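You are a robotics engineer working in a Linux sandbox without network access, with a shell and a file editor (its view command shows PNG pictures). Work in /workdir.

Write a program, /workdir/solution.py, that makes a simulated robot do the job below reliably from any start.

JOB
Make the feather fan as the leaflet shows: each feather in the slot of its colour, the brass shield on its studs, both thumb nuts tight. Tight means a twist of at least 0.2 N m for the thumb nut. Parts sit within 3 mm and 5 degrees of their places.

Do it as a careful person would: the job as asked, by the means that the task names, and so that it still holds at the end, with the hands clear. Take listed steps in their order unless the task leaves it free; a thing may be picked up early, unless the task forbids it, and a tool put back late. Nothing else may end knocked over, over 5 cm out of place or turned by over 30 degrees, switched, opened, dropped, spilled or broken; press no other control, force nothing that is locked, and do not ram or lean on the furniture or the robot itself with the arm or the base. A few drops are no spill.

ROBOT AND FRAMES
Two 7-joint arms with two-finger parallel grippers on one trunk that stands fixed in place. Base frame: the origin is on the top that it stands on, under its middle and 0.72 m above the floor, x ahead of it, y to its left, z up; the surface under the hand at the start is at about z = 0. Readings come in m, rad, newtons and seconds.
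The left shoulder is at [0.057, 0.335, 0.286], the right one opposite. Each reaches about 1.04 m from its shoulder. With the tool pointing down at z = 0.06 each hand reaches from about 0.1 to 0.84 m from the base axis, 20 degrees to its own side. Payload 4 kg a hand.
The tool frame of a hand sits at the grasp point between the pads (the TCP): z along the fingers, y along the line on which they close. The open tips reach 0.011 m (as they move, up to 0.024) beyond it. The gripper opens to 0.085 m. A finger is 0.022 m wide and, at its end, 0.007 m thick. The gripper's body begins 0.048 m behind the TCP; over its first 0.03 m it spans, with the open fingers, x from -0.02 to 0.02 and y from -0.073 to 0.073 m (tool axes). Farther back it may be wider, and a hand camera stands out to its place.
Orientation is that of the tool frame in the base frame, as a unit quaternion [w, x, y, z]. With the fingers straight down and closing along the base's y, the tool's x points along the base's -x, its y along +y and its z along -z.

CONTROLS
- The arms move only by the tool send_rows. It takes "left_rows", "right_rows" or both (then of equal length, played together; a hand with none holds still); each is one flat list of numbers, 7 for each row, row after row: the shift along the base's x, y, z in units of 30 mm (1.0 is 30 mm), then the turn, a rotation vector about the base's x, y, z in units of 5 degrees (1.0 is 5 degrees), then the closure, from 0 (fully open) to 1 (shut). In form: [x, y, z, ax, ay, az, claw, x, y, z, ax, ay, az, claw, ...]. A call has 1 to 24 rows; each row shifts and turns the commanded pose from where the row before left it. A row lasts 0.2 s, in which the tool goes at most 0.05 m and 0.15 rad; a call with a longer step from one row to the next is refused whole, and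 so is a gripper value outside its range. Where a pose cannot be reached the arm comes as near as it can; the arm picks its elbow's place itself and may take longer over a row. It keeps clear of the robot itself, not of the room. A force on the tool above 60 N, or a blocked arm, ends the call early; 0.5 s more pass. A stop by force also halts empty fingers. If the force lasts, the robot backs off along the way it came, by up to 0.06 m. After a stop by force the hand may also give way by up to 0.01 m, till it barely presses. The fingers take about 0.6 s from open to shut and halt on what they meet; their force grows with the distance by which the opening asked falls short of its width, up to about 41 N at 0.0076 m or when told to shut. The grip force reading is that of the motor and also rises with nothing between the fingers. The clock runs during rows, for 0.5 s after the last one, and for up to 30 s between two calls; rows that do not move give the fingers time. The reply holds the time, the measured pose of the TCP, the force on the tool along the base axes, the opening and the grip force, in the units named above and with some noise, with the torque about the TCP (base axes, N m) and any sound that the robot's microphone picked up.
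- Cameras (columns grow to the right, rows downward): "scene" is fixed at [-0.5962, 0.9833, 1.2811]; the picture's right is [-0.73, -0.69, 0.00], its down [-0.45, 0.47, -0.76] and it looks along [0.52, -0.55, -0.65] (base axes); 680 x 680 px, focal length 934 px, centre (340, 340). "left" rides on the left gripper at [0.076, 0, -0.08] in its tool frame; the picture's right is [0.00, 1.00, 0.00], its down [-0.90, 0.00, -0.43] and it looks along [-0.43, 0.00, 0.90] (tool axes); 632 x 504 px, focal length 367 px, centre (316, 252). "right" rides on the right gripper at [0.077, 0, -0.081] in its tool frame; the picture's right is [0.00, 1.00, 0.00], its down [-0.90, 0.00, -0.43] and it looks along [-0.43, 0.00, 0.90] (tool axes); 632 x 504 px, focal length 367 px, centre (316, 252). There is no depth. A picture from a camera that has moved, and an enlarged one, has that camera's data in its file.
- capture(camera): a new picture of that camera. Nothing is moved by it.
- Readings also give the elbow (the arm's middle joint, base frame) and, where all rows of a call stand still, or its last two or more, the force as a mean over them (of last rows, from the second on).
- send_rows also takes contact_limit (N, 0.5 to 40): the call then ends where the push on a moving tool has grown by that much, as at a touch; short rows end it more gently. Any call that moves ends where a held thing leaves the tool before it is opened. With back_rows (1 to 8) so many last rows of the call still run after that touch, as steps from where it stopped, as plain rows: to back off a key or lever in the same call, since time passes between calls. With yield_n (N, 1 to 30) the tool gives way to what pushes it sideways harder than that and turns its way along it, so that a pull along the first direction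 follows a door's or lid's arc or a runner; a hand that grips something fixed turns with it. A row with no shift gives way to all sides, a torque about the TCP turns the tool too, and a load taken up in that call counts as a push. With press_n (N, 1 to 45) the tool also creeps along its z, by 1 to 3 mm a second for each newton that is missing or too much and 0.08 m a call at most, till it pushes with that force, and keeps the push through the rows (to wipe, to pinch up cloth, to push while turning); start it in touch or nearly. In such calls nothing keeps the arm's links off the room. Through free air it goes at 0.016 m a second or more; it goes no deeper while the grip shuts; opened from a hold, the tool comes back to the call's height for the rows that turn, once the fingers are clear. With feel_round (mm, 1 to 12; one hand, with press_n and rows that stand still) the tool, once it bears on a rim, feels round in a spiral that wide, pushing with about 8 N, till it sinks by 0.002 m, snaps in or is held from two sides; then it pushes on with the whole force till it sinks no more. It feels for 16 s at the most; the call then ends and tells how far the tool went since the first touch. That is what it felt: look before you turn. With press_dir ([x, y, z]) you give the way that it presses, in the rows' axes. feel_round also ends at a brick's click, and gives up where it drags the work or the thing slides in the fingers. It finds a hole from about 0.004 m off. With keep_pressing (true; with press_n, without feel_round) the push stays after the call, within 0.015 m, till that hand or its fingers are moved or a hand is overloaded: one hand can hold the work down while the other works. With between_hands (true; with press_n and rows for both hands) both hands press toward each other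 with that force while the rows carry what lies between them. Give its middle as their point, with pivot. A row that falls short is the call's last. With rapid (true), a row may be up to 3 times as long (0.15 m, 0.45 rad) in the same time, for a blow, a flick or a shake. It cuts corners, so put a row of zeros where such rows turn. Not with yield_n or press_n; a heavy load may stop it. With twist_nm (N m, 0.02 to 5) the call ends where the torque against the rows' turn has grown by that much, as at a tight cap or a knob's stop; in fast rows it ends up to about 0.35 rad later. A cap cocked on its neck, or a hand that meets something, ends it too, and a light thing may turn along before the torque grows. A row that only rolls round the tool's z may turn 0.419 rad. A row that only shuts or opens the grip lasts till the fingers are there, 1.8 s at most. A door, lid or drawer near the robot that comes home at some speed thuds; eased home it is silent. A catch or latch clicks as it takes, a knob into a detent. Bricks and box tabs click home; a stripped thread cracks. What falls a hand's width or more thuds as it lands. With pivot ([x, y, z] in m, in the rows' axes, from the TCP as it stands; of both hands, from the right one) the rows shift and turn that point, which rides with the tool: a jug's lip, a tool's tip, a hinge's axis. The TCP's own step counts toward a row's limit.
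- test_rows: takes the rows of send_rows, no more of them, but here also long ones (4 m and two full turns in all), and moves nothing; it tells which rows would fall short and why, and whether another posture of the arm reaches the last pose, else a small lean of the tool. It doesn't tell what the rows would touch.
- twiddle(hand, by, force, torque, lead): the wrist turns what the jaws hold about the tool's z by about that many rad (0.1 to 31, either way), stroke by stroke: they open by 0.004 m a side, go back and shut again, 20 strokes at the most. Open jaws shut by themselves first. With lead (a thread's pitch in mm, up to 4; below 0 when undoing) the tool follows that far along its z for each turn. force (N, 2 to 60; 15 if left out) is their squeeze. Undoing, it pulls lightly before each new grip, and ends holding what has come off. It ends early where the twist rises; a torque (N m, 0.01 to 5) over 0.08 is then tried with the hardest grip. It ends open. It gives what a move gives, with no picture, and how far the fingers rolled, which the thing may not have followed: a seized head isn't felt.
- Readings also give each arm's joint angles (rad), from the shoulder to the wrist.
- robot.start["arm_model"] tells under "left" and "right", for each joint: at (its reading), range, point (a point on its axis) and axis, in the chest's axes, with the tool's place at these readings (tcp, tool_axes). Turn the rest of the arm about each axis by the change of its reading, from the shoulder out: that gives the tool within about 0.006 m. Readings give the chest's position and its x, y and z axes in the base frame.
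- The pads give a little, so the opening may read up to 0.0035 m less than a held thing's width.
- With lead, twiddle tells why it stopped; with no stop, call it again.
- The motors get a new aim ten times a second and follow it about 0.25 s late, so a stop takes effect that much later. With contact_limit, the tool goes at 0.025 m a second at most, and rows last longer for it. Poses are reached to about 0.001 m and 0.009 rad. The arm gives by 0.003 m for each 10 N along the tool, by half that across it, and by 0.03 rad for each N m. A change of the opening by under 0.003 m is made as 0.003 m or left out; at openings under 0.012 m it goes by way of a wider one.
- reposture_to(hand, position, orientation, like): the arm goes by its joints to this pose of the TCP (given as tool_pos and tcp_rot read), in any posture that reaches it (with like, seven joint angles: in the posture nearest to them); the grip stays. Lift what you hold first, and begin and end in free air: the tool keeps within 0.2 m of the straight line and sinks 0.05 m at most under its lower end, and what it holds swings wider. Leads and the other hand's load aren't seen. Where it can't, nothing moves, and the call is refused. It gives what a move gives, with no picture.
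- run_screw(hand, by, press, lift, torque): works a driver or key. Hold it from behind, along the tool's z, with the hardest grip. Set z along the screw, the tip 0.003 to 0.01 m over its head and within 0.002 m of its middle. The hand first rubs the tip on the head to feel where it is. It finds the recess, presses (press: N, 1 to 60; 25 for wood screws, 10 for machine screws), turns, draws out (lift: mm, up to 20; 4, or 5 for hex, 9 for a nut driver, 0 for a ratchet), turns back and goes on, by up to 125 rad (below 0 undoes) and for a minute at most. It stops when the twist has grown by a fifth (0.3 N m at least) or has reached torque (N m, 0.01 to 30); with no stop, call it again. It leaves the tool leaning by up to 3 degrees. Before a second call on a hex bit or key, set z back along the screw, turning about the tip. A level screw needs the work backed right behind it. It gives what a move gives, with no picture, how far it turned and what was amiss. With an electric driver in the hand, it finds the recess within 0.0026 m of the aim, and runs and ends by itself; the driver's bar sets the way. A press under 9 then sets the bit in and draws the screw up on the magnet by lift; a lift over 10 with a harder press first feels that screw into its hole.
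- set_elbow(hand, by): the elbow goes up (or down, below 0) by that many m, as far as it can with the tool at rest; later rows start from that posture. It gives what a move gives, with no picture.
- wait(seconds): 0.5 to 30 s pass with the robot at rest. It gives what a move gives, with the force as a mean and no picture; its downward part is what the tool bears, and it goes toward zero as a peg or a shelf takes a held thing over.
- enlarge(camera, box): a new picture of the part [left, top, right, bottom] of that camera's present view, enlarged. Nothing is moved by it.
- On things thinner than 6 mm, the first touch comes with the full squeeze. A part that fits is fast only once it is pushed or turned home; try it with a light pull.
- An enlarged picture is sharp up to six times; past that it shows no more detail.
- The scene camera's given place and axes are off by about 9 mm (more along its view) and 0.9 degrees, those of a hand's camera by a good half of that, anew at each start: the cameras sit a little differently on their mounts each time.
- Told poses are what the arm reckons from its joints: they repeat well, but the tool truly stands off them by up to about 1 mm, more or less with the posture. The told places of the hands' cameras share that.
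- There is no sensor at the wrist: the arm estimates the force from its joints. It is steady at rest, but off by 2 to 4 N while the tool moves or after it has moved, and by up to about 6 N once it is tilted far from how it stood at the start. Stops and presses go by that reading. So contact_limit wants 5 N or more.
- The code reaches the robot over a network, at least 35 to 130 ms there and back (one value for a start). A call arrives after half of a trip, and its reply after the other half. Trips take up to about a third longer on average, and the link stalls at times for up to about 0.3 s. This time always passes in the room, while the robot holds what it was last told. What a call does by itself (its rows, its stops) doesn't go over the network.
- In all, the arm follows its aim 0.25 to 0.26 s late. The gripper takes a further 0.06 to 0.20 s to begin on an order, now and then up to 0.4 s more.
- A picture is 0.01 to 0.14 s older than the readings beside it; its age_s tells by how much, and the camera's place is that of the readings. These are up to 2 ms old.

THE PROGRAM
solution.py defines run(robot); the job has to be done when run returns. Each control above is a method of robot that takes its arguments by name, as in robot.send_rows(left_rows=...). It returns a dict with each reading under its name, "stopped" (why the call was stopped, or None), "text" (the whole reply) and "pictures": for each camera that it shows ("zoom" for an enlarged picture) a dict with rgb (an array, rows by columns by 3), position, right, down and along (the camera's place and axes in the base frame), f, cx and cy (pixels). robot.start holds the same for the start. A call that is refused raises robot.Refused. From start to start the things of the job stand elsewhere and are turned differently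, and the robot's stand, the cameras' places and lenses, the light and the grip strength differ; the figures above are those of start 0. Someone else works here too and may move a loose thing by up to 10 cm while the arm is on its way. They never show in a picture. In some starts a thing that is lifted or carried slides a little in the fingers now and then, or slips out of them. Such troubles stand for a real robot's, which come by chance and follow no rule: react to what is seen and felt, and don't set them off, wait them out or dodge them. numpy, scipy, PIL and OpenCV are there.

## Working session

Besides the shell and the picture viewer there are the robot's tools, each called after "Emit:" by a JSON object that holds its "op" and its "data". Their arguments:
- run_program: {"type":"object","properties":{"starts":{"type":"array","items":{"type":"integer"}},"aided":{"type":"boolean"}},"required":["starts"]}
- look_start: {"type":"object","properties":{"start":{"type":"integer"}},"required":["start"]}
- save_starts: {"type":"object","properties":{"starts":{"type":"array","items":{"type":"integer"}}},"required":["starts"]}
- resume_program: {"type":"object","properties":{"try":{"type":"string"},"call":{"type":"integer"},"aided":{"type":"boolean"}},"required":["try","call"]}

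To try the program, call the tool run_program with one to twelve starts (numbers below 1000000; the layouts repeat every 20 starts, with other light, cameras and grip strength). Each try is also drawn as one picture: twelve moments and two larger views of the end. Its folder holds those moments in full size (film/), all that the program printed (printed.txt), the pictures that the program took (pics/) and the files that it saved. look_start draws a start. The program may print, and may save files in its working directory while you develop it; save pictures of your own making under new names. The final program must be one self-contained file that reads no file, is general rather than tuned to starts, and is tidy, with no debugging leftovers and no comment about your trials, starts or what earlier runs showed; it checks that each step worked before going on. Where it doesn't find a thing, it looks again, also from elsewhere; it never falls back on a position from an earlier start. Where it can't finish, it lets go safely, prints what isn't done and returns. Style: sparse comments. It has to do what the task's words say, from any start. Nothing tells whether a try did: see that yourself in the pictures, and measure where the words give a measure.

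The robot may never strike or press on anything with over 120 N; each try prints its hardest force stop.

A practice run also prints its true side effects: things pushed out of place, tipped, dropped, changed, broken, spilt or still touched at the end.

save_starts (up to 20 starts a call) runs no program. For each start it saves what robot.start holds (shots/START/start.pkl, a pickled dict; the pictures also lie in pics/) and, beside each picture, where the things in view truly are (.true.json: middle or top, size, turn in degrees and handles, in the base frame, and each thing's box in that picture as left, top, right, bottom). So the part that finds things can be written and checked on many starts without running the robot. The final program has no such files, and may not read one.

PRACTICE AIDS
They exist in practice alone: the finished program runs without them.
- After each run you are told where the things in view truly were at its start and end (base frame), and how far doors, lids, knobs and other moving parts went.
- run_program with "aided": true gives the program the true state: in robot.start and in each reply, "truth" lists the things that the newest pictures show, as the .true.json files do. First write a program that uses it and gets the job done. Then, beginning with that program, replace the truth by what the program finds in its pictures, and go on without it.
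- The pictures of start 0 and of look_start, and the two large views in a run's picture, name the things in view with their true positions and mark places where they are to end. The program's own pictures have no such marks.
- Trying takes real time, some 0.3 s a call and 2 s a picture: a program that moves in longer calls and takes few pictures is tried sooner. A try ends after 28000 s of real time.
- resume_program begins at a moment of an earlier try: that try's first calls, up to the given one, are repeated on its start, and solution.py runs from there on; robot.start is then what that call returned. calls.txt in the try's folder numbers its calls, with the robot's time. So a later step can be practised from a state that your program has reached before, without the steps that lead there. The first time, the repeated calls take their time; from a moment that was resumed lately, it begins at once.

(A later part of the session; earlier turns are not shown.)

Emit:
{"op": "run_program", "data": {"starts": [1,4,5,8,9,14,7,10,11,12], "aided": true}}

```text
start 1: the program ran to its end; ended at 430 s after 319 calls; force stops 0; side effects: none; picture: runs/017_start1/film.png
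truly, at the start (base frame, m): marble fan foot middle [0.31, 0.085, 0.045], turned -90.0 degrees; red feather middle [0.3, 0.389, 0.098], turned -90.0 degrees; green feather middle [0.38, 0.419, 0.098], turned -90.0 degrees; brown feather middle [0.3, 0.265, 0.098], turned -90.0 degrees; brown feather middle [0.38, 0.295, 0.098], turned -90.0 degrees; green feather middle [0.38, 0.357, 0.098], turned -90.0 degrees; red feather middle [0.3, 0.327, 0.098], turned -90.0 degrees; yellow feather middle [0.38, -0.265, 0.076], turned -90.0 degrees; blue feather middle [0.3, -0.235, 0.076], turned -90.0 degrees; white feather middle [0.38, -0.327, 0.076], turned -90.0 degrees; blue feather middle [0.3, -0.359, 0.076], turned -90.0 degrees; yellow feather middle [0.3, -0.297, 0.076], turned -90.0 degrees; brass shield middle [0.215, -0.29, 0.044], turned -90.0 degrees; thumb nut middle [0.215, 0.27, 0.016], turned -90.0 degrees; thumb nut middle [0.215, 0.34, 0.016], turned -90.0 degrees; feather fan leaflet middle [0.606, -0.312, 0.133], turned -90.0 degrees
truly, at the end (base frame, m): marble fan foot middle [0.31, 0.085, 0.045], turned -90.0 degrees; red feather middle [0.327, -0.05, 0.029], turned 26.0 degrees; green feather middle [0.445, -0.187, 0.014], turned -8.0 degrees; brown feather middle [0.234, -0.061, 0.013], turned -128.0 degrees; brown feather middle [0.226, -0.161, 0.013], turned -85.0 degrees; green feather middle [0.335, -0.211, 0.014], turned -5.0 degrees; red feather middle [0.179, -0.1, 0.011], turned -95.0 degrees; yellow feather middle [0.38, -0.265, 0.076], turned -90.0 degrees; blue feather middle [0.3, -0.235, 0.076], turned -90.0 degrees; white feather middle [0.38, -0.327, 0.076], turned -90.0 degrees; blue feather middle [0.3, -0.359, 0.076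], turned -90.0 degrees; yellow feather middle [0.3, -0.297, 0.076], turned -90.0 degrees; brass shield middle [0.215, -0.29, 0.044], turned -90.0 degrees; thumb nut middle [0.215, 0.27, 0.016], turned -90.0 degrees; thumb nut middle [0.215, 0.34, 0.016], turned -90.0 degrees; feather board middle [0.33, 0.0, 0.016], turned -90.0 degrees
 27 open 0.0116 42.9  
   move t=48.1 tool d [-0.5 -0.5  0.8] yaw -88.0 tilt 27 open 0.0116 42.8  
   wait t=51.1 tool d [-0.4 -0.3  1.2] yaw -88.0 tilt 27 open 0.0116 42.9  
   wait t=54.1 tool d [-0.4 -0.3  1.2] yaw -88.0 tilt 27 open 0.0116 42.9  
   end t=54.1 tool d [-0.4 -0.3  1.2] yaw -88.0 tilt 27 open 0.0116 42.9  
   drop t=56.1 tool d [-1.  -0.8  1.2] yaw -90.0 tilt 1 open 0.0116 42.9  
go left [1.005, 0.48, -0.084, 1.384, 0.038, 1.283, -1.093] 356.4 -> 358.4 
   truth [([0.3, 0.389, 0.098], -90.0, 0), ([0.179, -0.1, 0.011], -95.0, 95)]
go left [-0.483, 0.679, 0.461, 1.887, -0.522, 1.41, -0.059] 359.7 -> 365.6 
## red (-105, 42) e 0.011 flat False grip 43.1
   part t=1.0 tool d [-0.3 -0.2  0.3] yaw -90.0 tilt 0 open 0.0116 42.8  
   lift t=2.7 tool d [0.4 0.5 0.6] yaw -90.0 tilt 1 open 0.0116 42.9  
   high t=4.4 tool d [ 0.5 -0.2  0.8] yaw -90.0 tilt 0 open 0.0116 43.6  
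   spot t=9.3 tool d [-0.4  0.3  0.6] yaw -90.0 tilt 0 open 0.0116 42.6  
   move t=11.8 tool d [-0.5 -0.2  0.4] yaw -90.0 tilt 0 open 0.0116 42.6  
   move t=14.1 tool d [ 0.3 -0.3  0.3] yaw -90.0 tilt 0 open 0.0116 42.9  
   wait t=17.1 tool d [-0.4 -0.3 -0.1] yaw -90.0 tilt 0 open 0.0116 42.6  
   wait t=20.0 tool d [-0.4 -0.3 -0.1] yaw -90.0 tilt 0 open 0.0116 42.7  
   move t=22.3 tool d [-0.1 -0.7  0.9] yaw -90.0 tilt 0 open 0.0116 42.7  
   move t=24.6 tool d [-0.7 -0.1  0.3] yaw -90.0 tilt 0 open 0.0116 42.8  
   wait t=27.8 tool d [-0.3 -0.8 -0. ] yaw -90.0 tilt 0 open 0.0116 41.9  
   wait t=30.8 tool d [-0.3 -0.8 -0. ] yaw -90.0 tilt 0 open 0.0116 43.6  
   move t=33.1 tool d [-0.1 -0.1  0.4] yaw -90.0 tilt 0 open 0.0116 42.3  
   move t=35.6 tool d [-0.5 -0.2  1.1] yaw -90.0 tilt 0 open 0.0116 42.8  
   wait t=38.6 tool d [-0.2 -0.5  0.5] yaw -90.0 tilt 0 open 0.0116 42.5  
   wait t=41.5 tool d [-0.2 -0.5  0.5] yaw -90.0 tilt 0 open 0.0116 43.3  
   move t=44.0 tool d [-0.5  0.2  0.2] yaw -90.0 tilt 0 open 0.0116 42.8  
   move t=46.5 tool d [-0.1  0.3 -0.1] yaw -90.0 tilt 0 open 0.0116 42.7  
   wait t=49.6 tool d [-0.3  0.3  0.4] yaw -90.0 tilt 0 open 0.0116 42.5  
   wait t=52.6 tool d [-0.3  0.3  0.4] yaw -90.0 tilt 0 open 0.0116 42.7  
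   end t=52.6 tool d [-0.3  0.3  0.4] yaw -90.0 tilt 0 open 0.0116 42.7  
   drop t=54.2 tool d [ 0.9 -0.7  2.4] yaw -89.0 tilt 0 open 0.0116 42.7 <<< 
go left [1.129, 0.469, 0.11, 1.398, -0.051, 1.276, -1.016] 426.4 -> 430.1 
   truth [([0.327, -0.05, 0.029], 26.0, 78), ([0.179, -0.1, 0.011], -95.0, 95)]
real 687.8591668605804

start 4: the program ran to its end; ended at 424 s after 320 calls; force stops 0; side effects: none; picture: runs/017_start4/film.png
truly, at the start (base frame, m): marble fan foot middle [0.31, 0.085, 0.045], turned -90.0 degrees; red feather middle [0.3, 0.389, 0.098], turned -90.0 degrees; green feather middle [0.38, 0.419, 0.098], turned -90.0 degrees; brown feather middle [0.3, 0.265, 0.098], turned -90.0 degrees; brown feather middle [0.38, 0.295, 0.098], turned -90.0 degrees; green feather middle [0.38, 0.357, 0.098], turned -90.0 degrees; red feather middle [0.3, 0.327, 0.098], turned -90.0 degrees; yellow feather middle [0.38, -0.265, 0.076], turned -90.0 degrees; blue feather middle [0.3, -0.235, 0.076], turned -90.0 degrees; white feather middle [0.38, -0.327, 0.076], turned -90.0 degrees; blue feather middle [0.3, -0.359, 0.076], turned -90.0 degrees; yellow feather middle [0.3, -0.297, 0.076], turned -90.0 degrees; brass shield middle [0.215, -0.29, 0.044], turned -90.0 degrees; thumb nut middle [0.215, 0.27, 0.016], turned -90.0 degrees; thumb nut middle [0.215, 0.34, 0.016], turned -90.0 degrees; blue duster middle [0.587, 0.42, 0.018], its own corners [[0.578, 0.432, 0.001], [0.553, 0.339, 0.001], [0.671, 0.401, 0.001], [0.606, 0.533, 0.001]], 28% lying open
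truly, at the end (base frame, m): marble fan foot middle [0.31, 0.085, 0.045], turned -90.0 degrees; red feather middle [0.356, -0.21, 0.022], turned -174.0 degrees; green feather middle [0.163, -0.156, 0.011], turned 96.0 degrees; brown feather middle [0.335, -0.239, 0.014], turned 13.0 degrees; brown feather middle [0.433, -0.194, 0.014], turned 23.0 degrees; green feather middle [0.269, -0.263, 0.014], turned 1.0 degrees; red feather middle [0.294, -0.163, 0.019], turned -32.0 degrees; yellow feather middle [0.38, -0.265, 0.076], turned -90.0 degrees; blue feather middle [0.3, -0.235, 0.076], turned -90.0 degrees; white feather middle [0.38, -0.327, 0.076], turned -90.0 degrees; blue feather middle [0.3, -0.359, 0.076], turned -90.0 degrees; yellow feather middle [0.3, -0.297, 0.076], turned -90.0 degrees; brass shield middle [0.215, -0.29, 0.044], turned -90.0 degrees; thumb nut middle [0.215, 0.27, 0.016], turned -90.0 degrees; thumb nut middle [0.215, 0.34, 0.016], turned -90.0 degrees; feather board middle [0.33, 0.0, 0.016], turned -90.0 degrees
0.0 tilt 2 open 0.0115 21.4  
   wait t=48.6 tool d [-1.5  0.6  1. ] yaw -90.0 tilt 2 open 0.0115 21.8  
   wait t=51.5 tool d [-1.5  0.6  1. ] yaw -90.0 tilt 2 open 0.0115 22.2  
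   end t=51.5 tool d [-1.5  0.6  1. ] yaw -90.0 tilt 2 open 0.0115 22.2  
   drop t=52.6 tool d [-1.7  0.3  1.9] yaw -90.0 tilt 2 open 0.0115 21.7  
go left [0.991, 0.478, -0.108, 1.386, 0.052, 1.281, -1.101] 349.6 -> 351.4 
   truth [([0.3, 0.389, 0.098], -90.0, 0), ([0.294, -0.163, 0.019], -32.0, 86)]
go left [-0.489, 0.684, 0.452, 1.887, -0.522, 1.408, -0.058] 352.8 -> 358.7 
## red (-105, 42) e 0.0135 flat True grip 21.7
   part t=1.2 tool d [0.5 0.1 0.5] yaw -90.0 tilt 0 open 0.0115 21.9  
   lift t=2.8 tool d [-0.1  0.2  0.4] yaw -90.0 tilt 1 open 0.0115 22.1  
   high t=4.6 tool d [-0.   0.1  0.1] yaw -90.0 tilt 1 open 0.0115 21.7  
   spot t=9.5 tool d [ 0.3 -0.5  0.9] yaw -90.0 tilt 0 open 0.0115 22.0  
   flat t=11.7 tool d [0.4 0.4 0.8] yaw -88.0 tilt 28 open 0.0115 21.6  
   move t=13.9 tool d [0.6 0.2 0.3] yaw -88.0 tilt 29 open 0.0115 22.0  
   move t=16.4 tool d [ 0.2  0.3 -0.5] yaw -88.0 tilt 29 open 0.0115 21.9  
   wait t=19.3 tool d [-0.   0.2 -0.2] yaw -88.0 tilt 29 open 0.0115 22.0  
   wait t=22.2 tool d [ 0.1  0.2 -0.1] yaw -88.0 tilt 29 open 0.0115 21.7  
   move t=24.8 tool d [0.8 0.2 0.4] yaw -88.0 tilt 29 open 0.0115 21.8  
   move t=27.0 tool d [0.4 0.  0.1] yaw -88.0 tilt 28 open 0.0115 22.2  
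   wait t=30.0 tool d [ 0.4 -0.1  0.3] yaw -88.0 tilt 28 open 0.0115 21.5  
   wait t=33.1 tool d [ 0.4 -0.2  0.4] yaw -88.0 tilt 28 open 0.0115 21.8  
   move t=35.3 tool d [ 0.5 -0.  -0.2] yaw -88.0 tilt 29 open 0.0115 21.9  
   move t=37.6 tool d [0.4 0.2 0.3] yaw -88.0 tilt 29 open 0.0115 21.5  
   wait t=40.5 tool d [0.5 0.1 0.8] yaw -88.0 tilt 29 open 0.0115 22.3  
   wait t=43.4 tool d [0.5 0.1 0.8] yaw -88.0 tilt 29 open 0.0115 21.8  
   move t=45.9 tool d [ 0.1 -0.   0.6] yaw -88.0 tilt 29 open 0.0115 21.5  
   move t=48.1 tool d [0.8 0.7 0.7] yaw -88.0 tilt 28 open 0.0115 21.8  
   wait t=51.0 tool d [ 0.6  0.1 -0.3] yaw -88.0 tilt 28 open 0.0115 21.9  
   wait t=54.0 tool d [ 0.7  0.1 -0.2] yaw -88.0 tilt 28 open 0.0115 22.2  
   end t=54.0 tool d [ 0.7  0.1 -0.2] yaw -88.0 tilt 28 open 0.0115 22.2  
   drop t=55.7 tool d [-0.  -0.5  0.8] yaw -90.0 tilt 1 open 0.0115 21.5  
go left [1.065, 0.471, 0.007, 1.395, 0.0, 1.274, -1.059] 420.5 -> 424.2 
   truth [([0.356, -0.21, 0.022], -174.0, 84), ([0.294, -0.163, 0.019], -32.0, 86)]
real 707.6931459903717

start 5: the program ran to its end; ended at 440 s after 319 calls; force stops 0; side effects: none; picture: runs/017_start5/film.png
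truly, at the start (base frame, m): marble fan foot middle [0.31, 0.085, 0.045], turned -90.0 degrees; red feather middle [0.3, 0.389, 0.098], turned -90.0 degrees; green feather middle [0.38, 0.419, 0.098], turned -90.0 degrees; brown feather middle [0.3, 0.265, 0.098], turned -90.0 degrees; brown feather middle [0.38, 0.295, 0.098], turned -90.0 degrees; green feather middle [0.38, 0.357, 0.098], turned -90.0 degrees; red feather middle [0.3, 0.327, 0.098], turned -90.0 degrees; yellow feather middle [0.38, -0.265, 0.076], turned -90.0 degrees; blue feather middle [0.3, -0.235, 0.076], turned -90.0 degrees; white feather middle [0.38, -0.327, 0.076], turned -90.0 degrees; blue feather middle [0.3, -0.359, 0.076], turned -90.0 degrees; yellow feather middle [0.3, -0.297, 0.076], turned -90.0 degrees; brass shield middle [0.215, -0.29, 0.044], turned -90.0 degrees; thumb nut middle [0.215, 0.27, 0.016], turned -90.0 degrees; thumb nut middle [0.215, 0.34, 0.016], turned -90.0 degrees; feather fan leaflet middle [0.595, -0.3, 0.133], turned -90.0 degrees
truly, at the end (base frame, m): marble fan foot middle [0.31, 0.085, 0.045], turned -90.0 degrees; red feather middle [0.329, -0.08, 0.022], turned 91.0 degrees; green feather middle [0.423, -0.15, 0.021], turned -137.0 degrees; brown feather middle [0.212, -0.15, 0.013], turned 112.0 degrees; brown feather middle [0.415, -0.183, 0.014], turned 175.0 degrees; green feather middle [0.394, -0.156, 0.014], turned 176.0 degrees; red feather middle [0.246, -0.12, 0.018], turned -30.0 degrees; yellow feather middle [0.38, -0.265, 0.076], turned -90.0 degrees; blue feather middle [0.3, -0.235, 0.076], turned -90.0 degrees; white feather middle [0.38, -0.327, 0.076], turned -90.0 degrees; blue feather middle [0.3, -0.359, 0.076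], turned -90.0 degrees; yellow feather middle [0.3, -0.297, 0.076], turned -90.0 degrees; brass shield middle [0.215, -0.29, 0.044], turned -90.0 degrees; thumb nut middle [0.215, 0.27, 0.016], turned -90.0 degrees; thumb nut middle [0.215, 0.34, 0.016], turned -90.0 degrees; feather board middle [0.33, 0.0, 0.016], turned -90.0 degrees
 open 0.0116 44.1  
   move t=46.6 tool d [-1.9 -0.3  1.2] yaw -90.0 tilt 3 open 0.0116 44.2  
   wait t=49.7 tool d [-2.2  0.7  1.2] yaw -90.0 tilt 3 open 0.0116 43.9  
   wait t=52.7 tool d [-2.2  0.7  1.2] yaw -90.0 tilt 3 open 0.0116 43.6  
   end t=52.7 tool d [-2.2  0.7  1.2] yaw -90.0 tilt 3 open 0.0116 43.6  
   drop t=54.2 tool d [-2.8  0.7  1.9] yaw -90.0 tilt 3 open 0.0116 44.3  
go left [0.995, 0.478, -0.103, 1.386, 0.049, 1.279, -1.098] 364.1 -> 366.1 
   truth [([0.3, 0.389, 0.098], -90.0, 0), ([0.248, -0.121, 0.019], -28.0, 86)]
go left [-0.49, 0.681, 0.445, 1.888, -0.518, 1.403, -0.066] 367.6 -> 373.6 
## red (-105, 42) e 0.0135 flat False grip 43.4
   part t=1.2 tool d [ 0.6 -0.8  0.9] yaw -90.0 tilt 1 open 0.0116 44.0  
   lift t=3.0 tool d [ 0.  -0.1  0.6] yaw -90.0 tilt 1 open 0.0116 43.8  
   high t=4.9 tool d [ 0.9 -0.7  0.4] yaw -90.0 tilt 0 open 0.0116 43.8  
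   spot t=9.8 tool d [ 0.4 -0.8  0.5] yaw -90.0 tilt 0 open 0.0116 43.6  
   move t=12.2 tool d [ 0.9 -1.6 -0.2] yaw -90.0 tilt 0 open 0.0116 43.5  
   move t=14.8 tool d [-0.3  0.5 -0.1] yaw -90.0 tilt 0 open 0.0116 43.9 <<< 
   wait t=17.9 tool d [-0.  -0.7  0.7] yaw -90.0 tilt 0 open 0.0116 44.0  
   wait t=20.9 tool d [ 0.  -0.8  0.7] yaw -90.0 tilt 0 open 0.0116 43.3  
   move t=23.5 tool d [ 0.3 -1.2  0.5] yaw -90.0 tilt 0 open 0.0116 44.2  
   move t=26.1 tool d [ 0.1 -1.3 -0.2] yaw -90.0 tilt 0 open 0.0116 43.8  
   wait t=29.1 tool d [ 0.3 -0.4  0. ] yaw -90.0 tilt 0 open 0.0116 43.2  
   wait t=32.2 tool d [ 0.3 -0.4  0. ] yaw -90.0 tilt 0 open 0.0116 43.9  
   move t=34.6 tool d [ 0.7 -0.8  0.1] yaw -89.0 tilt 0 open 0.0116 43.7  
   move t=37.0 tool d [ 0.6 -1.1 -0.3] yaw -90.0 tilt 0 open 0.0116 43.7  
   wait t=40.0 tool d [ 0.5 -1.2  0.1] yaw -90.0 tilt 0 open 0.0116 43.3  
   wait t=43.1 tool d [ 0.5 -1.2  0.1] yaw -90.0 tilt 0 open 0.0116 43.3  
   move t=45.7 tool d [ 0.4 -0.9  0.5] yaw -89.0 tilt 0 open 0.0116 43.5  
   move t=48.2 tool d [ 0.7 -0.5  0.7] yaw -90.0 tilt 0 open 0.0116 44.0  
   wait t=51.3 tool d [ 0.3 -0.4  0.9] yaw -90.0 tilt 0 open 0.0116 44.0  
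   wait t=54.3 tool d [ 0.3 -0.4  0.9] yaw -90.0 tilt 0 open 0.0116 44.0  
   end t=54.3 tool d [ 0.3 -0.4  0.9] yaw -90.0 tilt 0 open 0.0116 44.0  
   drop t=56.0 tool d [ 0.4 -0.4  0.3] yaw -90.0 tilt 0 open 0.0116 43.6  
go left [1.052, 0.473, -0.005, 1.389, 0.0, 1.279, -1.061] 435.9 -> 439.4 
   truth [([0.329, -0.08, 0.022], 91.0, 89), ([0.246, -0.12, 0.018], -30.0, 87)]
real 698.6886053085327

start 8: the program ran to its end; ended at 409 s after 303 calls; force stops 0; side effects: none; picture: runs/017_start8/film.png
truly, at the start (base frame, m): marble fan foot middle [0.31, 0.085, 0.045], turned -90.0 degrees; red feather middle [0.3, 0.389, 0.098], turned -90.0 degrees; green feather middle [0.38, 0.419, 0.098], turned -90.0 degrees; brown feather middle [0.3, 0.265, 0.098], turned -90.0 degrees; brown feather middle [0.38, 0.295, 0.098], turned -90.0 degrees; green feather middle [0.38, 0.357, 0.098], turned -90.0 degrees; red feather middle [0.3, 0.327, 0.098], turned -90.0 degrees; yellow feather middle [0.38, -0.265, 0.076], turned -90.0 degrees; blue feather middle [0.3, -0.235, 0.076], turned -90.0 degrees; white feather middle [0.38, -0.327, 0.076], turned -90.0 degrees; blue feather middle [0.3, -0.359, 0.076], turned -90.0 degrees; yellow feather middle [0.3, -0.297, 0.076], turned -90.0 degrees; brass shield middle [0.215, -0.29, 0.044], turned -90.0 degrees; thumb nut middle [0.215, 0.27, 0.016], turned -90.0 degrees; thumb nut middle [0.215, 0.34, 0.016], turned -90.0 degrees; feather fan leaflet middle [0.595, -0.3, 0.133], turned -90.0 degrees
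truly, at the end (base frame, m): marble fan foot middle [0.31, 0.085, 0.045], turned -90.0 degrees; red feather middle [0.285, -0.126, 0.014], turned -48.0 degrees; green feather middle [0.217, -0.122, 0.013], turned 107.0 degrees; brown feather middle [0.371, -0.01, 0.032], turned -40.0 degrees; brown feather middle [0.412, -0.206, 0.014], turned -176.0 degrees; green feather middle [0.14, -0.111, 0.011], turned 107.0 degrees; red feather middle [0.396, -0.149, 0.017], turned -174.0 degrees; yellow feather middle [0.38, -0.265, 0.076], turned -90.0 degrees; blue feather middle [0.3, -0.235, 0.076], turned -90.0 degrees; white feather middle [0.38, -0.327, 0.076], turned -90.0 degrees; blue feather middle [0.3, -0.359, 0.076], turned -90.0 degrees; yellow feather middle [0.3, -0.297, 0.076], turned -90.0 degrees; brass shield middle [0.215, -0.29, 0.044], turned -90.0 degrees; thumb nut middle [0.215, 0.27, 0.016], turned -90.0 degrees; thumb nut middle [0.215, 0.34, 0.016], turned -90.0 degrees; feather board middle [0.33, 0.0, 0.016], turned -90.0 degrees
 tilt 1 open 0.0116 25.9  
   wait t=48.7 tool d [0.3 1.4 0.4] yaw -90.0 tilt 1 open 0.0116 25.5  
   wait t=51.6 tool d [0.2 1.5 0.4] yaw -90.0 tilt 1 open 0.0116 25.9  
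   end t=51.6 tool d [0.2 1.5 0.4] yaw -90.0 tilt 1 open 0.0116 25.9  
   drop t=53.1 tool d [ 0.4  1.8 -0.3] yaw -90.0 tilt 1 open 0.0116 25.1  
go left [0.995, 0.476, -0.103, 1.389, 0.049, 1.279, -1.1] 332.7 -> 334.7 
   truth [([0.3, 0.389, 0.098], -90.0, 0), ([0.396, -0.149, 0.017], -174.0, 89)]
go left [-0.487, 0.682, 0.454, 1.887, -0.522, 1.408, -0.056] 336.1 -> 343.2 
## red (-105, 42) e 0.0135 flat True grip 26.3
   part t=1.0 tool d [-0.1  0.5 -0.4] yaw -91.0 tilt 1 open 0.0116 25.8  
   lift t=2.6 tool d [-0.2  1.1 -0. ] yaw -91.0 tilt 0 open 0.0116 26.1  
   high t=4.5 tool d [0.4 1.5 0.4] yaw -90.0 tilt 0 open 0.0116 25.5  
   spot t=9.4 tool d [0.5 0.9 0.3] yaw -90.0 tilt 0 open 0.0116 25.9  
   flat t=11.7 tool d [-0.1  0.7 -0.1] yaw -89.0 tilt 28 open 0.0116 25.7  
   move t=13.9 tool d [0.1 1.1 0.7] yaw -89.0 tilt 28 open 0.0116 25.8  
   move t=16.2 tool d [-0.3  0.4  0.2] yaw -89.0 tilt 28 open 0.0116 26.0  
   wait t=19.2 tool d [-0.3  1.5  0.3] yaw -89.0 tilt 28 open 0.0116 25.8  
   wait t=22.1 tool d [-0.3  1.5  0.3] yaw -89.0 tilt 28 open 0.0116 25.7  
   move t=24.4 tool d [0.2 0.8 0.5] yaw -88.0 tilt 28 open 0.0116 25.5  
   move t=26.7 tool d [ 0.3  0.5 -0.4] yaw -88.0 tilt 28 open 0.0116 26.2  
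   wait t=29.6 tool d [ 0.3  0.5 -0.1] yaw -88.0 tilt 28 open 0.0116 26.0  
   wait t=32.6 tool d [ 0.3  0.5 -0.1] yaw -88.0 tilt 28 open 0.0116 25.9  
   move t=34.9 tool d [-0.2  0.4  0.1] yaw -88.0 tilt 28 open 0.0116 25.9  
   move t=37.1 tool d [ 0.1  0.8 -0.4] yaw -89.0 tilt 28 open 0.0116 25.5  
   wait t=40.1 tool d [-0.2  0.7 -0.2] yaw -89.0 tilt 28 open 0.0116 25.8  
   wait t=43.1 tool d [-0.1  0.7 -0.2] yaw -89.0 tilt 28 open 0.0116 26.0  
   move t=45.6 tool d [-0.3  0.4  0.4] yaw -89.0 tilt 28 open 0.0116 26.0  
   move t=48.0 tool d [0.1 0.6 0.1] yaw -88.0 tilt 28 open 0.0116 25.6  
   wait t=51.0 tool d [-0.   0.6  0.4] yaw -88.0 tilt 28 open 0.0116 25.2  
   wait t=54.0 tool d [-0.   0.6  0.4] yaw -88.0 tilt 28 open 0.0116 26.2  
   end t=54.0 tool d [-0.   0.6  0.4] yaw -88.0 tilt 28 open 0.0116 26.2  
   drop t=55.7 tool d [0.3 1.  0.8] yaw -91.0 tilt 1 open 0.0116 25.8  
go left [1.117, 0.475, 0.094, 1.388, -0.045, 1.285, -1.019] 405.5 -> 408.9 
   truth [([0.285, -0.126, 0.014], -48.0, 92), ([0.396, -0.149, 0.017], -174.0, 89)]
real 653.5065705776215

start 9: the program ran to its end; ended at 424 s after 319 calls; force stops 0; side effects: none; picture: runs/017_start9/film.png
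truly, at the start (base frame, m): marble fan foot middle [0.31, 0.085, 0.045], turned -90.0 degrees; red feather middle [0.3, 0.389, 0.098], turned -90.0 degrees; green feather middle [0.38, 0.419, 0.098], turned -90.0 degrees; brown feather middle [0.3, 0.265, 0.098], turned -90.0 degrees; brown feather middle [0.38, 0.295, 0.098], turned -90.0 degrees; green feather middle [0.38, 0.357, 0.098], turned -90.0 degrees; red feather middle [0.3, 0.327, 0.098], turned -90.0 degrees; yellow feather middle [0.38, -0.265, 0.076], turned -90.0 degrees; blue feather middle [0.3, -0.235, 0.076], turned -90.0 degrees; white feather middle [0.38, -0.327, 0.076], turned -90.0 degrees; blue feather middle [0.3, -0.359, 0.076], turned -90.0 degrees; yellow feather middle [0.3, -0.297, 0.076], turned -90.0 degrees; brass shield middle [0.215, -0.29, 0.044], turned -90.0 degrees; thumb nut middle [0.215, 0.27, 0.016], turned -90.0 degrees; thumb nut middle [0.215, 0.34, 0.016], turned -90.0 degrees; feather fan leaflet middle [0.595, -0.3, 0.133], turned -90.0 degrees
truly, at the end (base frame, m): marble fan foot middle [0.31, 0.085, 0.045], turned -90.0 degrees; red feather middle [0.313, -0.082, 0.035], turned -90.0 degrees; green feather middle [0.496, -0.017, 0.011], turned -20.0 degrees; brown feather middle [0.379, -0.19, 0.016], turned -39.0 degrees; brown feather middle [0.369, -0.185, 0.013], turned 161.0 degrees; green feather middle [0.356, -0.142, 0.014], turned -23.0 degrees; red feather middle [0.338, -0.257, 0.018], turned 171.0 degrees; yellow feather middle [0.38, -0.265, 0.076], turned -90.0 degrees; blue feather middle [0.301, -0.235, 0.076], turned -90.0 degrees; white feather middle [0.38, -0.327, 0.076], turned -90.0 degrees; blue feather middle [0.3, -0.359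, 0.076], turned -90.0 degrees; yellow feather middle [0.3, -0.297, 0.076], turned -90.0 degrees; brass shield middle [0.215, -0.29, 0.044], turned -90.0 degrees; thumb nut middle [0.215, 0.27, 0.016], turned -90.0 degrees; thumb nut middle [0.215, 0.34, 0.016], turned -90.0 degrees; feather board middle [0.33, 0.0, 0.016], turned -90.0 degrees
t 28 open 0.0115 24.1  
   move t=46.7 tool d [-0.   0.7  0.3] yaw -89.0 tilt 28 open 0.0115 24.2  
   wait t=49.6 tool d [0.2 0.8 0.7] yaw -89.0 tilt 27 open 0.0115 24.1  
   wait t=52.5 tool d [0.2 0.9 0.8] yaw -89.0 tilt 27 open 0.0115 23.8  
   end t=52.5 tool d [0.2 0.9 0.8] yaw -89.0 tilt 27 open 0.0115 23.8  
   drop t=54.3 tool d [0.3 2.5 0.2] yaw -90.0 tilt 1 open 0.0115 23.9  
go left [1.018, 0.475, -0.068, 1.389, 0.033, 1.278, -1.087] 350.5 -> 352.9 
   truth [([0.3, 0.389, 0.098], -90.0, 0), ([0.338, -0.257, 0.018], 171.0, 95)]
go left [-0.482, 0.684, 0.466, 1.881, -0.524, 1.417, -0.052] 354.2 -> 360.1 
## red (-105, 42) e 0.011 flat False grip 24.0
   part t=1.0 tool d [ 0.  -0.8  0.4] yaw -90.0 tilt 1 open 0.0115 23.9  
   lift t=2.8 tool d [ 0.1 -0.6  0.1] yaw -90.0 tilt 1 open 0.0115 23.9  
   high t=4.4 tool d [ 0.1 -0.3  0.8] yaw -90.0 tilt 1 open 0.0115 23.7  
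   spot t=9.3 tool d [ 0.6 -0.8  0.5] yaw -90.0 tilt 1 open 0.0115 24.1  
   move t=11.7 tool d [ 0.9 -0.4  0.5] yaw -90.0 tilt 1 open 0.0115 23.7  
   move t=14.0 tool d [ 0.2 -1.4 -0.2] yaw -90.0 tilt 1 open 0.0115 23.6  
   wait t=16.9 tool d [ 0.4 -0.7 -0.1] yaw -90.0 tilt 1 open 0.0115 23.9  
   wait t=19.8 tool d [ 0.4 -0.7 -0.1] yaw -90.0 tilt 1 open 0.0115 23.4  
   move t=22.0 tool d [ 0.4 -1.3 -0.1] yaw -90.0 tilt 1 open 0.0115 23.7  
   move t=24.5 tool d [ 0.4 -0.9  0.4] yaw -90.0 tilt 0 open 0.0115 23.9  
   wait t=27.4 tool d [-0.4 -0.9  0.1] yaw -90.0 tilt 0 open 0.0115 24.3  
   wait t=30.4 tool d [-0.3 -0.9  0. ] yaw -90.0 tilt 0 open 0.0115 23.6  
   move t=32.8 tool d [ 2.  -0.8  2.8] yaw -89.0 tilt 1 open 0.0115 23.5 <<< 
   move t=35.2 tool d [ 2.6 -0.6  2.5] yaw -90.0 tilt 1 open 0.0115 24.0  
   wait t=38.1 tool d [ 2.4 -1.   3. ] yaw -90.0 tilt 1 open 0.0115 24.0  
   wait t=41.1 tool d [ 2.4 -1.   3. ] yaw -90.0 tilt 1 open 0.0115 23.9  
   move t=43.5 tool d [ 2.4 -1.   2.7] yaw -89.0 tilt 1 open 0.0115 23.9  
   move t=45.9 tool d [ 2.7 -0.5  2.9] yaw -90.0 tilt 0 open 0.0115 23.9  
   wait t=48.9 tool d [ 2.6 -0.7  3.3] yaw -90.0 tilt 0 open 0.0115 23.5  
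   wait t=51.8 tool d [ 2.6 -0.7  3.3] yaw -90.0 tilt 0 open 0.0115 24.3  
   end t=51.8 tool d [ 2.6 -0.7  3.3] yaw -90.0 tilt 0 open 0.0115 24.3  
   drop t=53.4 tool d [ 2.1 -0.2  2.9] yaw -89.0 tilt 1 open 0.0115 23.5  
go left [1.063, 0.473, 0.012, 1.389, -0.01, 1.281, -1.052] 419.8 -> 423.8 
   truth [([0.313, -0.082, 0.035], -90.0, 74), ([0.338, -0.257, 0.018], 171.0, 95)]
real 676.9643003940582

start 14: the program ran to its end; ended at 445 s after 320 calls; force stops 0; side effects: none; picture: runs/017_start14/film.png
truly, at the start (base frame, m): marble fan foot middle [0.31, 0.085, 0.045], turned -90.0 degrees; red feather middle [0.3, 0.389, 0.098], turned -90.0 degrees; green feather middle [0.38, 0.419, 0.098], turned -90.0 degrees; brown feather middle [0.3, 0.265, 0.098], turned -90.0 degrees; brown feather middle [0.38, 0.295, 0.098], turned -90.0 degrees; green feather middle [0.38, 0.357, 0.098], turned -90.0 degrees; red feather middle [0.3, 0.327, 0.098], turned -90.0 degrees; yellow feather middle [0.38, -0.265, 0.076], turned -90.0 degrees; blue feather middle [0.3, -0.235, 0.076], turned -90.0 degrees; white feather middle [0.38, -0.327, 0.076], turned -90.0 degrees; blue feather middle [0.3, -0.359, 0.076], turned -90.0 degrees; yellow feather middle [0.3, -0.297, 0.076], turned -90.0 degrees; brass shield middle [0.215, -0.29, 0.044], turned -90.0 degrees; thumb nut middle [0.215, 0.27, 0.016], turned -90.0 degrees; thumb nut middle [0.215, 0.34, 0.016], turned -90.0 degrees; feather fan leaflet middle [0.595, -0.3, 0.133], turned -90.0 degrees
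truly, at the end (base frame, m): marble fan foot middle [0.31, 0.085, 0.045], turned -90.0 degrees; red feather middle [0.33, -0.246, 0.017], turned 5.0 degrees; green feather middle [0.353, -0.2, 0.014], turned 70.0 degrees; brown feather middle [0.222, -0.217, 0.027], turned -4.0 degrees; brown feather middle [0.312, -0.141, 0.014], turned -72.0 degrees; green feather middle [0.205, -0.133, 0.013], turned -34.0 degrees; red feather middle [0.263, -0.203, 0.016], turned 6.0 degrees; yellow feather middle [0.38, -0.265, 0.076], turned -90.0 degrees; blue feather middle [0.3, -0.235, 0.076], turned -90.0 degrees; white feather middle [0.38, -0.327, 0.076], turned -90.0 degrees; blue feather middle [0.3, -0.359, 0.076], turned -90.0 degrees; yellow feather middle [0.3, -0.297, 0.076], turned -90.0 degrees; brass shield middle [0.215, -0.29, 0.044], turned -90.0 degrees; thumb nut middle [0.215, 0.27, 0.016], turned -90.0 degrees; thumb nut middle [0.215, 0.34, 0.016], turned -90.0 degrees; feather board middle [0.33, 0.0, 0.016], turned -90.0 degrees
0.0 tilt 1 open 0.0115 43.7  
   move t=47.9 tool d [-0.1  0.6  1.1] yaw -90.0 tilt 1 open 0.0115 43.6  
   wait t=51.0 tool d [-0.5  1.   0.7] yaw -90.0 tilt 1 open 0.0115 43.7  
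   wait t=54.0 tool d [-0.5  1.   0.7] yaw -90.0 tilt 1 open 0.0115 43.5  
   end t=54.0 tool d [-0.5  1.   0.7] yaw -90.0 tilt 1 open 0.0115 43.5  
   drop t=55.9 tool d [ 0.3  0.4 -0.3] yaw -90.0 tilt 1 open 0.0115 43.6  
go left [1.007, 0.475, -0.087, 1.389, 0.045, 1.278, -1.096] 368.8 -> 370.7 
   truth [([0.3, 0.389, 0.098], -90.0, 0), ([0.262, -0.203, 0.016], 6.0, 94)]
go left [-0.487, 0.679, 0.456, 1.883, -0.52, 1.412, -0.063] 372.2 -> 378.0 
## red (-105, 42) e 0.011 flat False grip 43.9
   part t=1.1 tool d [ 0.8 -0.   0.1] yaw -90.0 tilt 0 open 0.0115 43.9  
   lift t=2.8 tool d [ 0.9 -0.4 -0.7] yaw -90.0 tilt 1 open 0.0115 43.2  
   high t=4.6 tool d [ 0.9 -0.2 -0.7] yaw -90.0 tilt 1 open 0.0115 44.1  
   spot t=9.6 tool d [0.5 0.4 0.3] yaw -90.0 tilt 1 open 0.0115 43.8  
   move t=11.9 tool d [ 0.5  0.1 -0.4] yaw -90.0 tilt 1 open 0.0115 43.9  
   move t=14.5 tool d [ 0.4 -0.2  0.3] yaw -90.0 tilt 1 open 0.0115 43.7  
   wait t=17.6 tool d [ 0.2 -0.1  0.3] yaw -90.0 tilt 1 open 0.0115 43.4  
   wait t=20.6 tool d [ 0.2 -0.1  0.3] yaw -90.0 tilt 1 open 0.0115 43.6  
   move t=23.0 tool d [ 0.1 -0.1  0.3] yaw -90.0 tilt 1 open 0.0115 43.8  
   move t=25.5 tool d [ 0.3 -0.2  0.1] yaw -90.0 tilt 1 open 0.0115 43.3  
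   wait t=28.6 tool d [ 0.7 -0.4 -0.4] yaw -90.0 tilt 1 open 0.0115 43.5  
   wait t=31.6 tool d [ 0.7 -0.4 -0.4] yaw -90.0 tilt 1 open 0.0115 43.7  
   move t=34.2 tool d [ 0.  -0.3  0.1] yaw -90.0 tilt 1 open 0.0115 43.8  
   move t=36.8 tool d [ 1.  -0.3 -0.3] yaw -90.0 tilt 1 open 0.0115 43.7  
   wait t=39.8 tool d [ 0.8 -0.3 -0. ] yaw -90.0 tilt 1 open 0.0115 43.1  
   wait t=42.9 tool d [ 0.8 -0.3 -0. ] yaw -90.0 tilt 1 open 0.0115 44.0  
   move t=45.5 tool d [ 0.5 -0.4  0.4] yaw -90.0 tilt 1 open 0.0115 43.8  
   move t=47.8 tool d [ 0.2 -0.3 -0.4] yaw -90.0 tilt 0 open 0.0115 43.7  
   wait t=50.9 tool d [ 0.3 -0.1 -0.3] yaw -90.0 tilt 0 open 0.0115 43.6  
   wait t=53.9 tool d [ 0.3 -0.1 -0.3] yaw -90.0 tilt 0 open 0.0115 44.1  
   end t=53.9 tool d [ 0.3 -0.1 -0.3] yaw -90.0 tilt 0 open 0.0115 44.1  
   drop t=55.8 tool d [ 0.9  0.  -0.1] yaw -90.0 tilt 1 open 0.0115 43.7  
go left [1.063, 0.473, 0.01, 1.389, -0.009, 1.279, -1.051] 440.4 -> 444.5 
   truth [([0.33, -0.246, 0.017], 5.0, 95), ([0.263, -0.203, 0.016], 6.0, 94)]
real 709.7706077098846

start 7: the program ran to its end; ended at 417 s after 319 calls; force stops 0; side effects: none; picture: runs/017_start7/film.png
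truly, at the start (base frame, m): marble fan foot middle [0.31, 0.085, 0.045], turned -90.0 degrees; red feather middle [0.3, 0.389, 0.098], turned -90.0 degrees; green feather middle [0.38, 0.419, 0.098], turned -90.0 degrees; brown feather middle [0.3, 0.265, 0.098], turned -90.0 degrees; brown feather middle [0.38, 0.295, 0.098], turned -90.0 degrees; green feather middle [0.38, 0.357, 0.098], turned -90.0 degrees; red feather middle [0.3, 0.327, 0.098], turned -90.0 degrees; yellow feather middle [0.38, -0.265, 0.076], turned -90.0 degrees; blue feather middle [0.3, -0.235, 0.076], turned -90.0 degrees; white feather middle [0.38, -0.327, 0.076], turned -90.0 degrees; blue feather middle [0.3, -0.359, 0.076], turned -90.0 degrees; yellow feather middle [0.3, -0.297, 0.076], turned -90.0 degrees; brass shield middle [0.215, -0.29, 0.044], turned -90.0 degrees; thumb nut middle [0.215, 0.27, 0.016], turned -90.0 degrees; thumb nut middle [0.215, 0.34, 0.016], turned -90.0 degrees; feather fan leaflet middle [0.595, -0.3, 0.133], turned -90.0 degrees
truly, at the end (base frame, m): marble fan foot middle [0.31, 0.085, 0.045], turned -90.0 degrees; red feather middle [0.252, -0.089, 0.014], turned -66.0 degrees; green feather middle [0.401, -0.167, 0.014], turned 2.0 degrees; brown feather middle [0.381, -0.155, 0.014], turned 9.0 degrees; brown feather middle [0.427, -0.212, 0.014], turned -174.0 degrees; green feather middle [0.208, -0.071, 0.013], turned -83.0 degrees; red feather middle [0.389, -0.211, 0.023], turned -54.0 degrees; yellow feather middle [0.38, -0.265, 0.076], turned -90.0 degrees; blue feather middle [0.3, -0.235, 0.076], turned -90.0 degrees; white feather middle [0.38, -0.327, 0.076], turned -90.0 degrees; blue feather middle [0.3, -0.359, 0.076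], turned -90.0 degrees; yellow feather middle [0.3, -0.297, 0.076], turned -90.0 degrees; brass shield middle [0.215, -0.29, 0.044], turned -90.0 degrees; thumb nut middle [0.215, 0.27, 0.016], turned -90.0 degrees; thumb nut middle [0.215, 0.34, 0.016], turned -90.0 degrees; feather board middle [0.33, 0.0, 0.016], turned -90.0 degrees
[ 0.6 -0.6  0.3] yaw -90.0 tilt 0 open 0.0116 32.6  
   wait t=47.4 tool d [ 0.7 -0.  -0.8] yaw -90.0 tilt 0 open 0.0116 33.1  
   wait t=50.3 tool d [ 0.7 -0.  -0.8] yaw -90.0 tilt 0 open 0.0116 32.8  
   end t=50.3 tool d [ 0.7 -0.  -0.8] yaw -90.0 tilt 0 open 0.0116 32.8  
   drop t=51.5 tool d [ 0.7 -0.1  0.5] yaw -90.0 tilt 1 open 0.0116 33.1  
go left [1.023, 0.473, -0.056, 1.393, 0.024, 1.276, -1.079] 341.5 -> 344.9 
   truth [([0.3, 0.389, 0.098], -90.0, 0), ([0.389, -0.212, 0.024], -54.0, 88)]
go left [-0.489, 0.682, 0.45, 1.888, -0.522, 1.407, -0.056] 346.2 -> 352.0 
## red (-105, 42) e 0.0135 flat True grip 32.7
   part t=1.1 tool d [0.2 1.2 0.5] yaw -89.0 tilt 1 open 0.0116 33.0  
   lift t=2.7 tool d [0.9 1.3 0.7] yaw -90.0 tilt 0 open 0.0116 32.5  
   high t=4.4 tool d [0.9 0.5 1.3] yaw -90.0 tilt 0 open 0.0116 33.3  
   spot t=9.2 tool d [1.3 0.7 0.4] yaw -89.0 tilt 0 open 0.0116 33.2  
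   flat t=11.4 tool d [1.1 0.8 0.5] yaw -88.0 tilt 28 open 0.0116 33.4  
   move t=13.6 tool d [0.7 0.2 0.1] yaw -88.0 tilt 28 open 0.0116 32.3  
   move t=16.0 tool d [0.9 0.5 0.1] yaw -87.0 tilt 28 open 0.0116 32.8  
   wait t=18.9 tool d [0.7 0.6 0.2] yaw -87.0 tilt 28 open 0.0116 32.7  
   wait t=21.8 tool d [0.7 0.6 0.2] yaw -87.0 tilt 28 open 0.0116 32.8  
   move t=24.2 tool d [0.5 0.5 0.6] yaw -88.0 tilt 28 open 0.0116 32.8  
   move t=26.4 tool d [ 0.3  0.8 -0.4] yaw -87.0 tilt 29 open 0.0116 32.9  
   wait t=29.3 tool d [ 0.3  0.9 -0. ] yaw -87.0 tilt 29 open 0.0116 32.8  
   wait t=32.2 tool d [ 0.3  0.9 -0. ] yaw -87.0 tilt 29 open 0.0116 33.0  
   move t=34.6 tool d [0.1 1.  0.6] yaw -88.0 tilt 28 open 0.0116 32.4  
   move t=37.1 tool d [ 0.2  0.7 -0.2] yaw -88.0 tilt 28 open 0.0116 32.2  
   wait t=39.9 tool d [0.2 0.5 0.2] yaw -88.0 tilt 28 open 0.0116 32.8  
   wait t=42.9 tool d [0.3 0.5 0.2] yaw -88.0 tilt 28 open 0.0116 32.4  
   move t=45.1 tool d [ 0.3 -0.1  0. ] yaw -88.0 tilt 28 open 0.0116 33.1  
   move t=47.3 tool d [0.5 0.8 0.3] yaw -87.0 tilt 28 open 0.0116 32.8  
   wait t=50.2 tool d [0.4 0.9 0.5] yaw -87.0 tilt 28 open 0.0116 32.5  
   wait t=53.1 tool d [0.4 0.9 0.5] yaw -87.0 tilt 28 open 0.0116 32.4  
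   end t=53.1 tool d [0.4 0.9 0.5] yaw -87.0 tilt 28 open 0.0116 32.4  
   drop t=54.8 tool d [ 0.9  0.8 -0.1] yaw -89.0 tilt 1 open 0.0116 32.8  
go left [1.056, 0.471, -0.003, 1.395, -0.002, 1.272, -1.056] 412.9 -> 416.7 
   truth [([0.252, -0.089, 0.014], -66.0, 92), ([0.389, -0.211, 0.023], -54.0, 88)]
real 682.44659948349

start 10: the program ran to its end; ended at 426 s after 319 calls; force stops 0; side effects: none; picture: runs/017_start10/film.png
truly, at the start (base frame, m): marble fan foot middle [0.31, 0.085, 0.045], turned -90.0 degrees; red feather middle [0.3, 0.389, 0.098], turned -90.0 degrees; green feather middle [0.38, 0.419, 0.098], turned -90.0 degrees; brown feather middle [0.3, 0.265, 0.098], turned -90.0 degrees; brown feather middle [0.38, 0.295, 0.098], turned -90.0 degrees; green feather middle [0.38, 0.357, 0.098], turned -90.0 degrees; red feather middle [0.3, 0.327, 0.098], turned -90.0 degrees; yellow feather middle [0.38, -0.265, 0.076], turned -90.0 degrees; blue feather middle [0.3, -0.235, 0.076], turned -90.0 degrees; white feather middle [0.38, -0.327, 0.076], turned -90.0 degrees; blue feather middle [0.3, -0.359, 0.076], turned -90.0 degrees; yellow feather middle [0.3, -0.297, 0.076], turned -90.0 degrees; brass shield middle [0.215, -0.29, 0.044], turned -90.0 degrees; thumb nut middle [0.215, 0.27, 0.016], turned -90.0 degrees; thumb nut middle [0.215, 0.34, 0.016], turned -90.0 degrees; feather fan leaflet middle [0.595, -0.3, 0.133], turned -90.0 degrees
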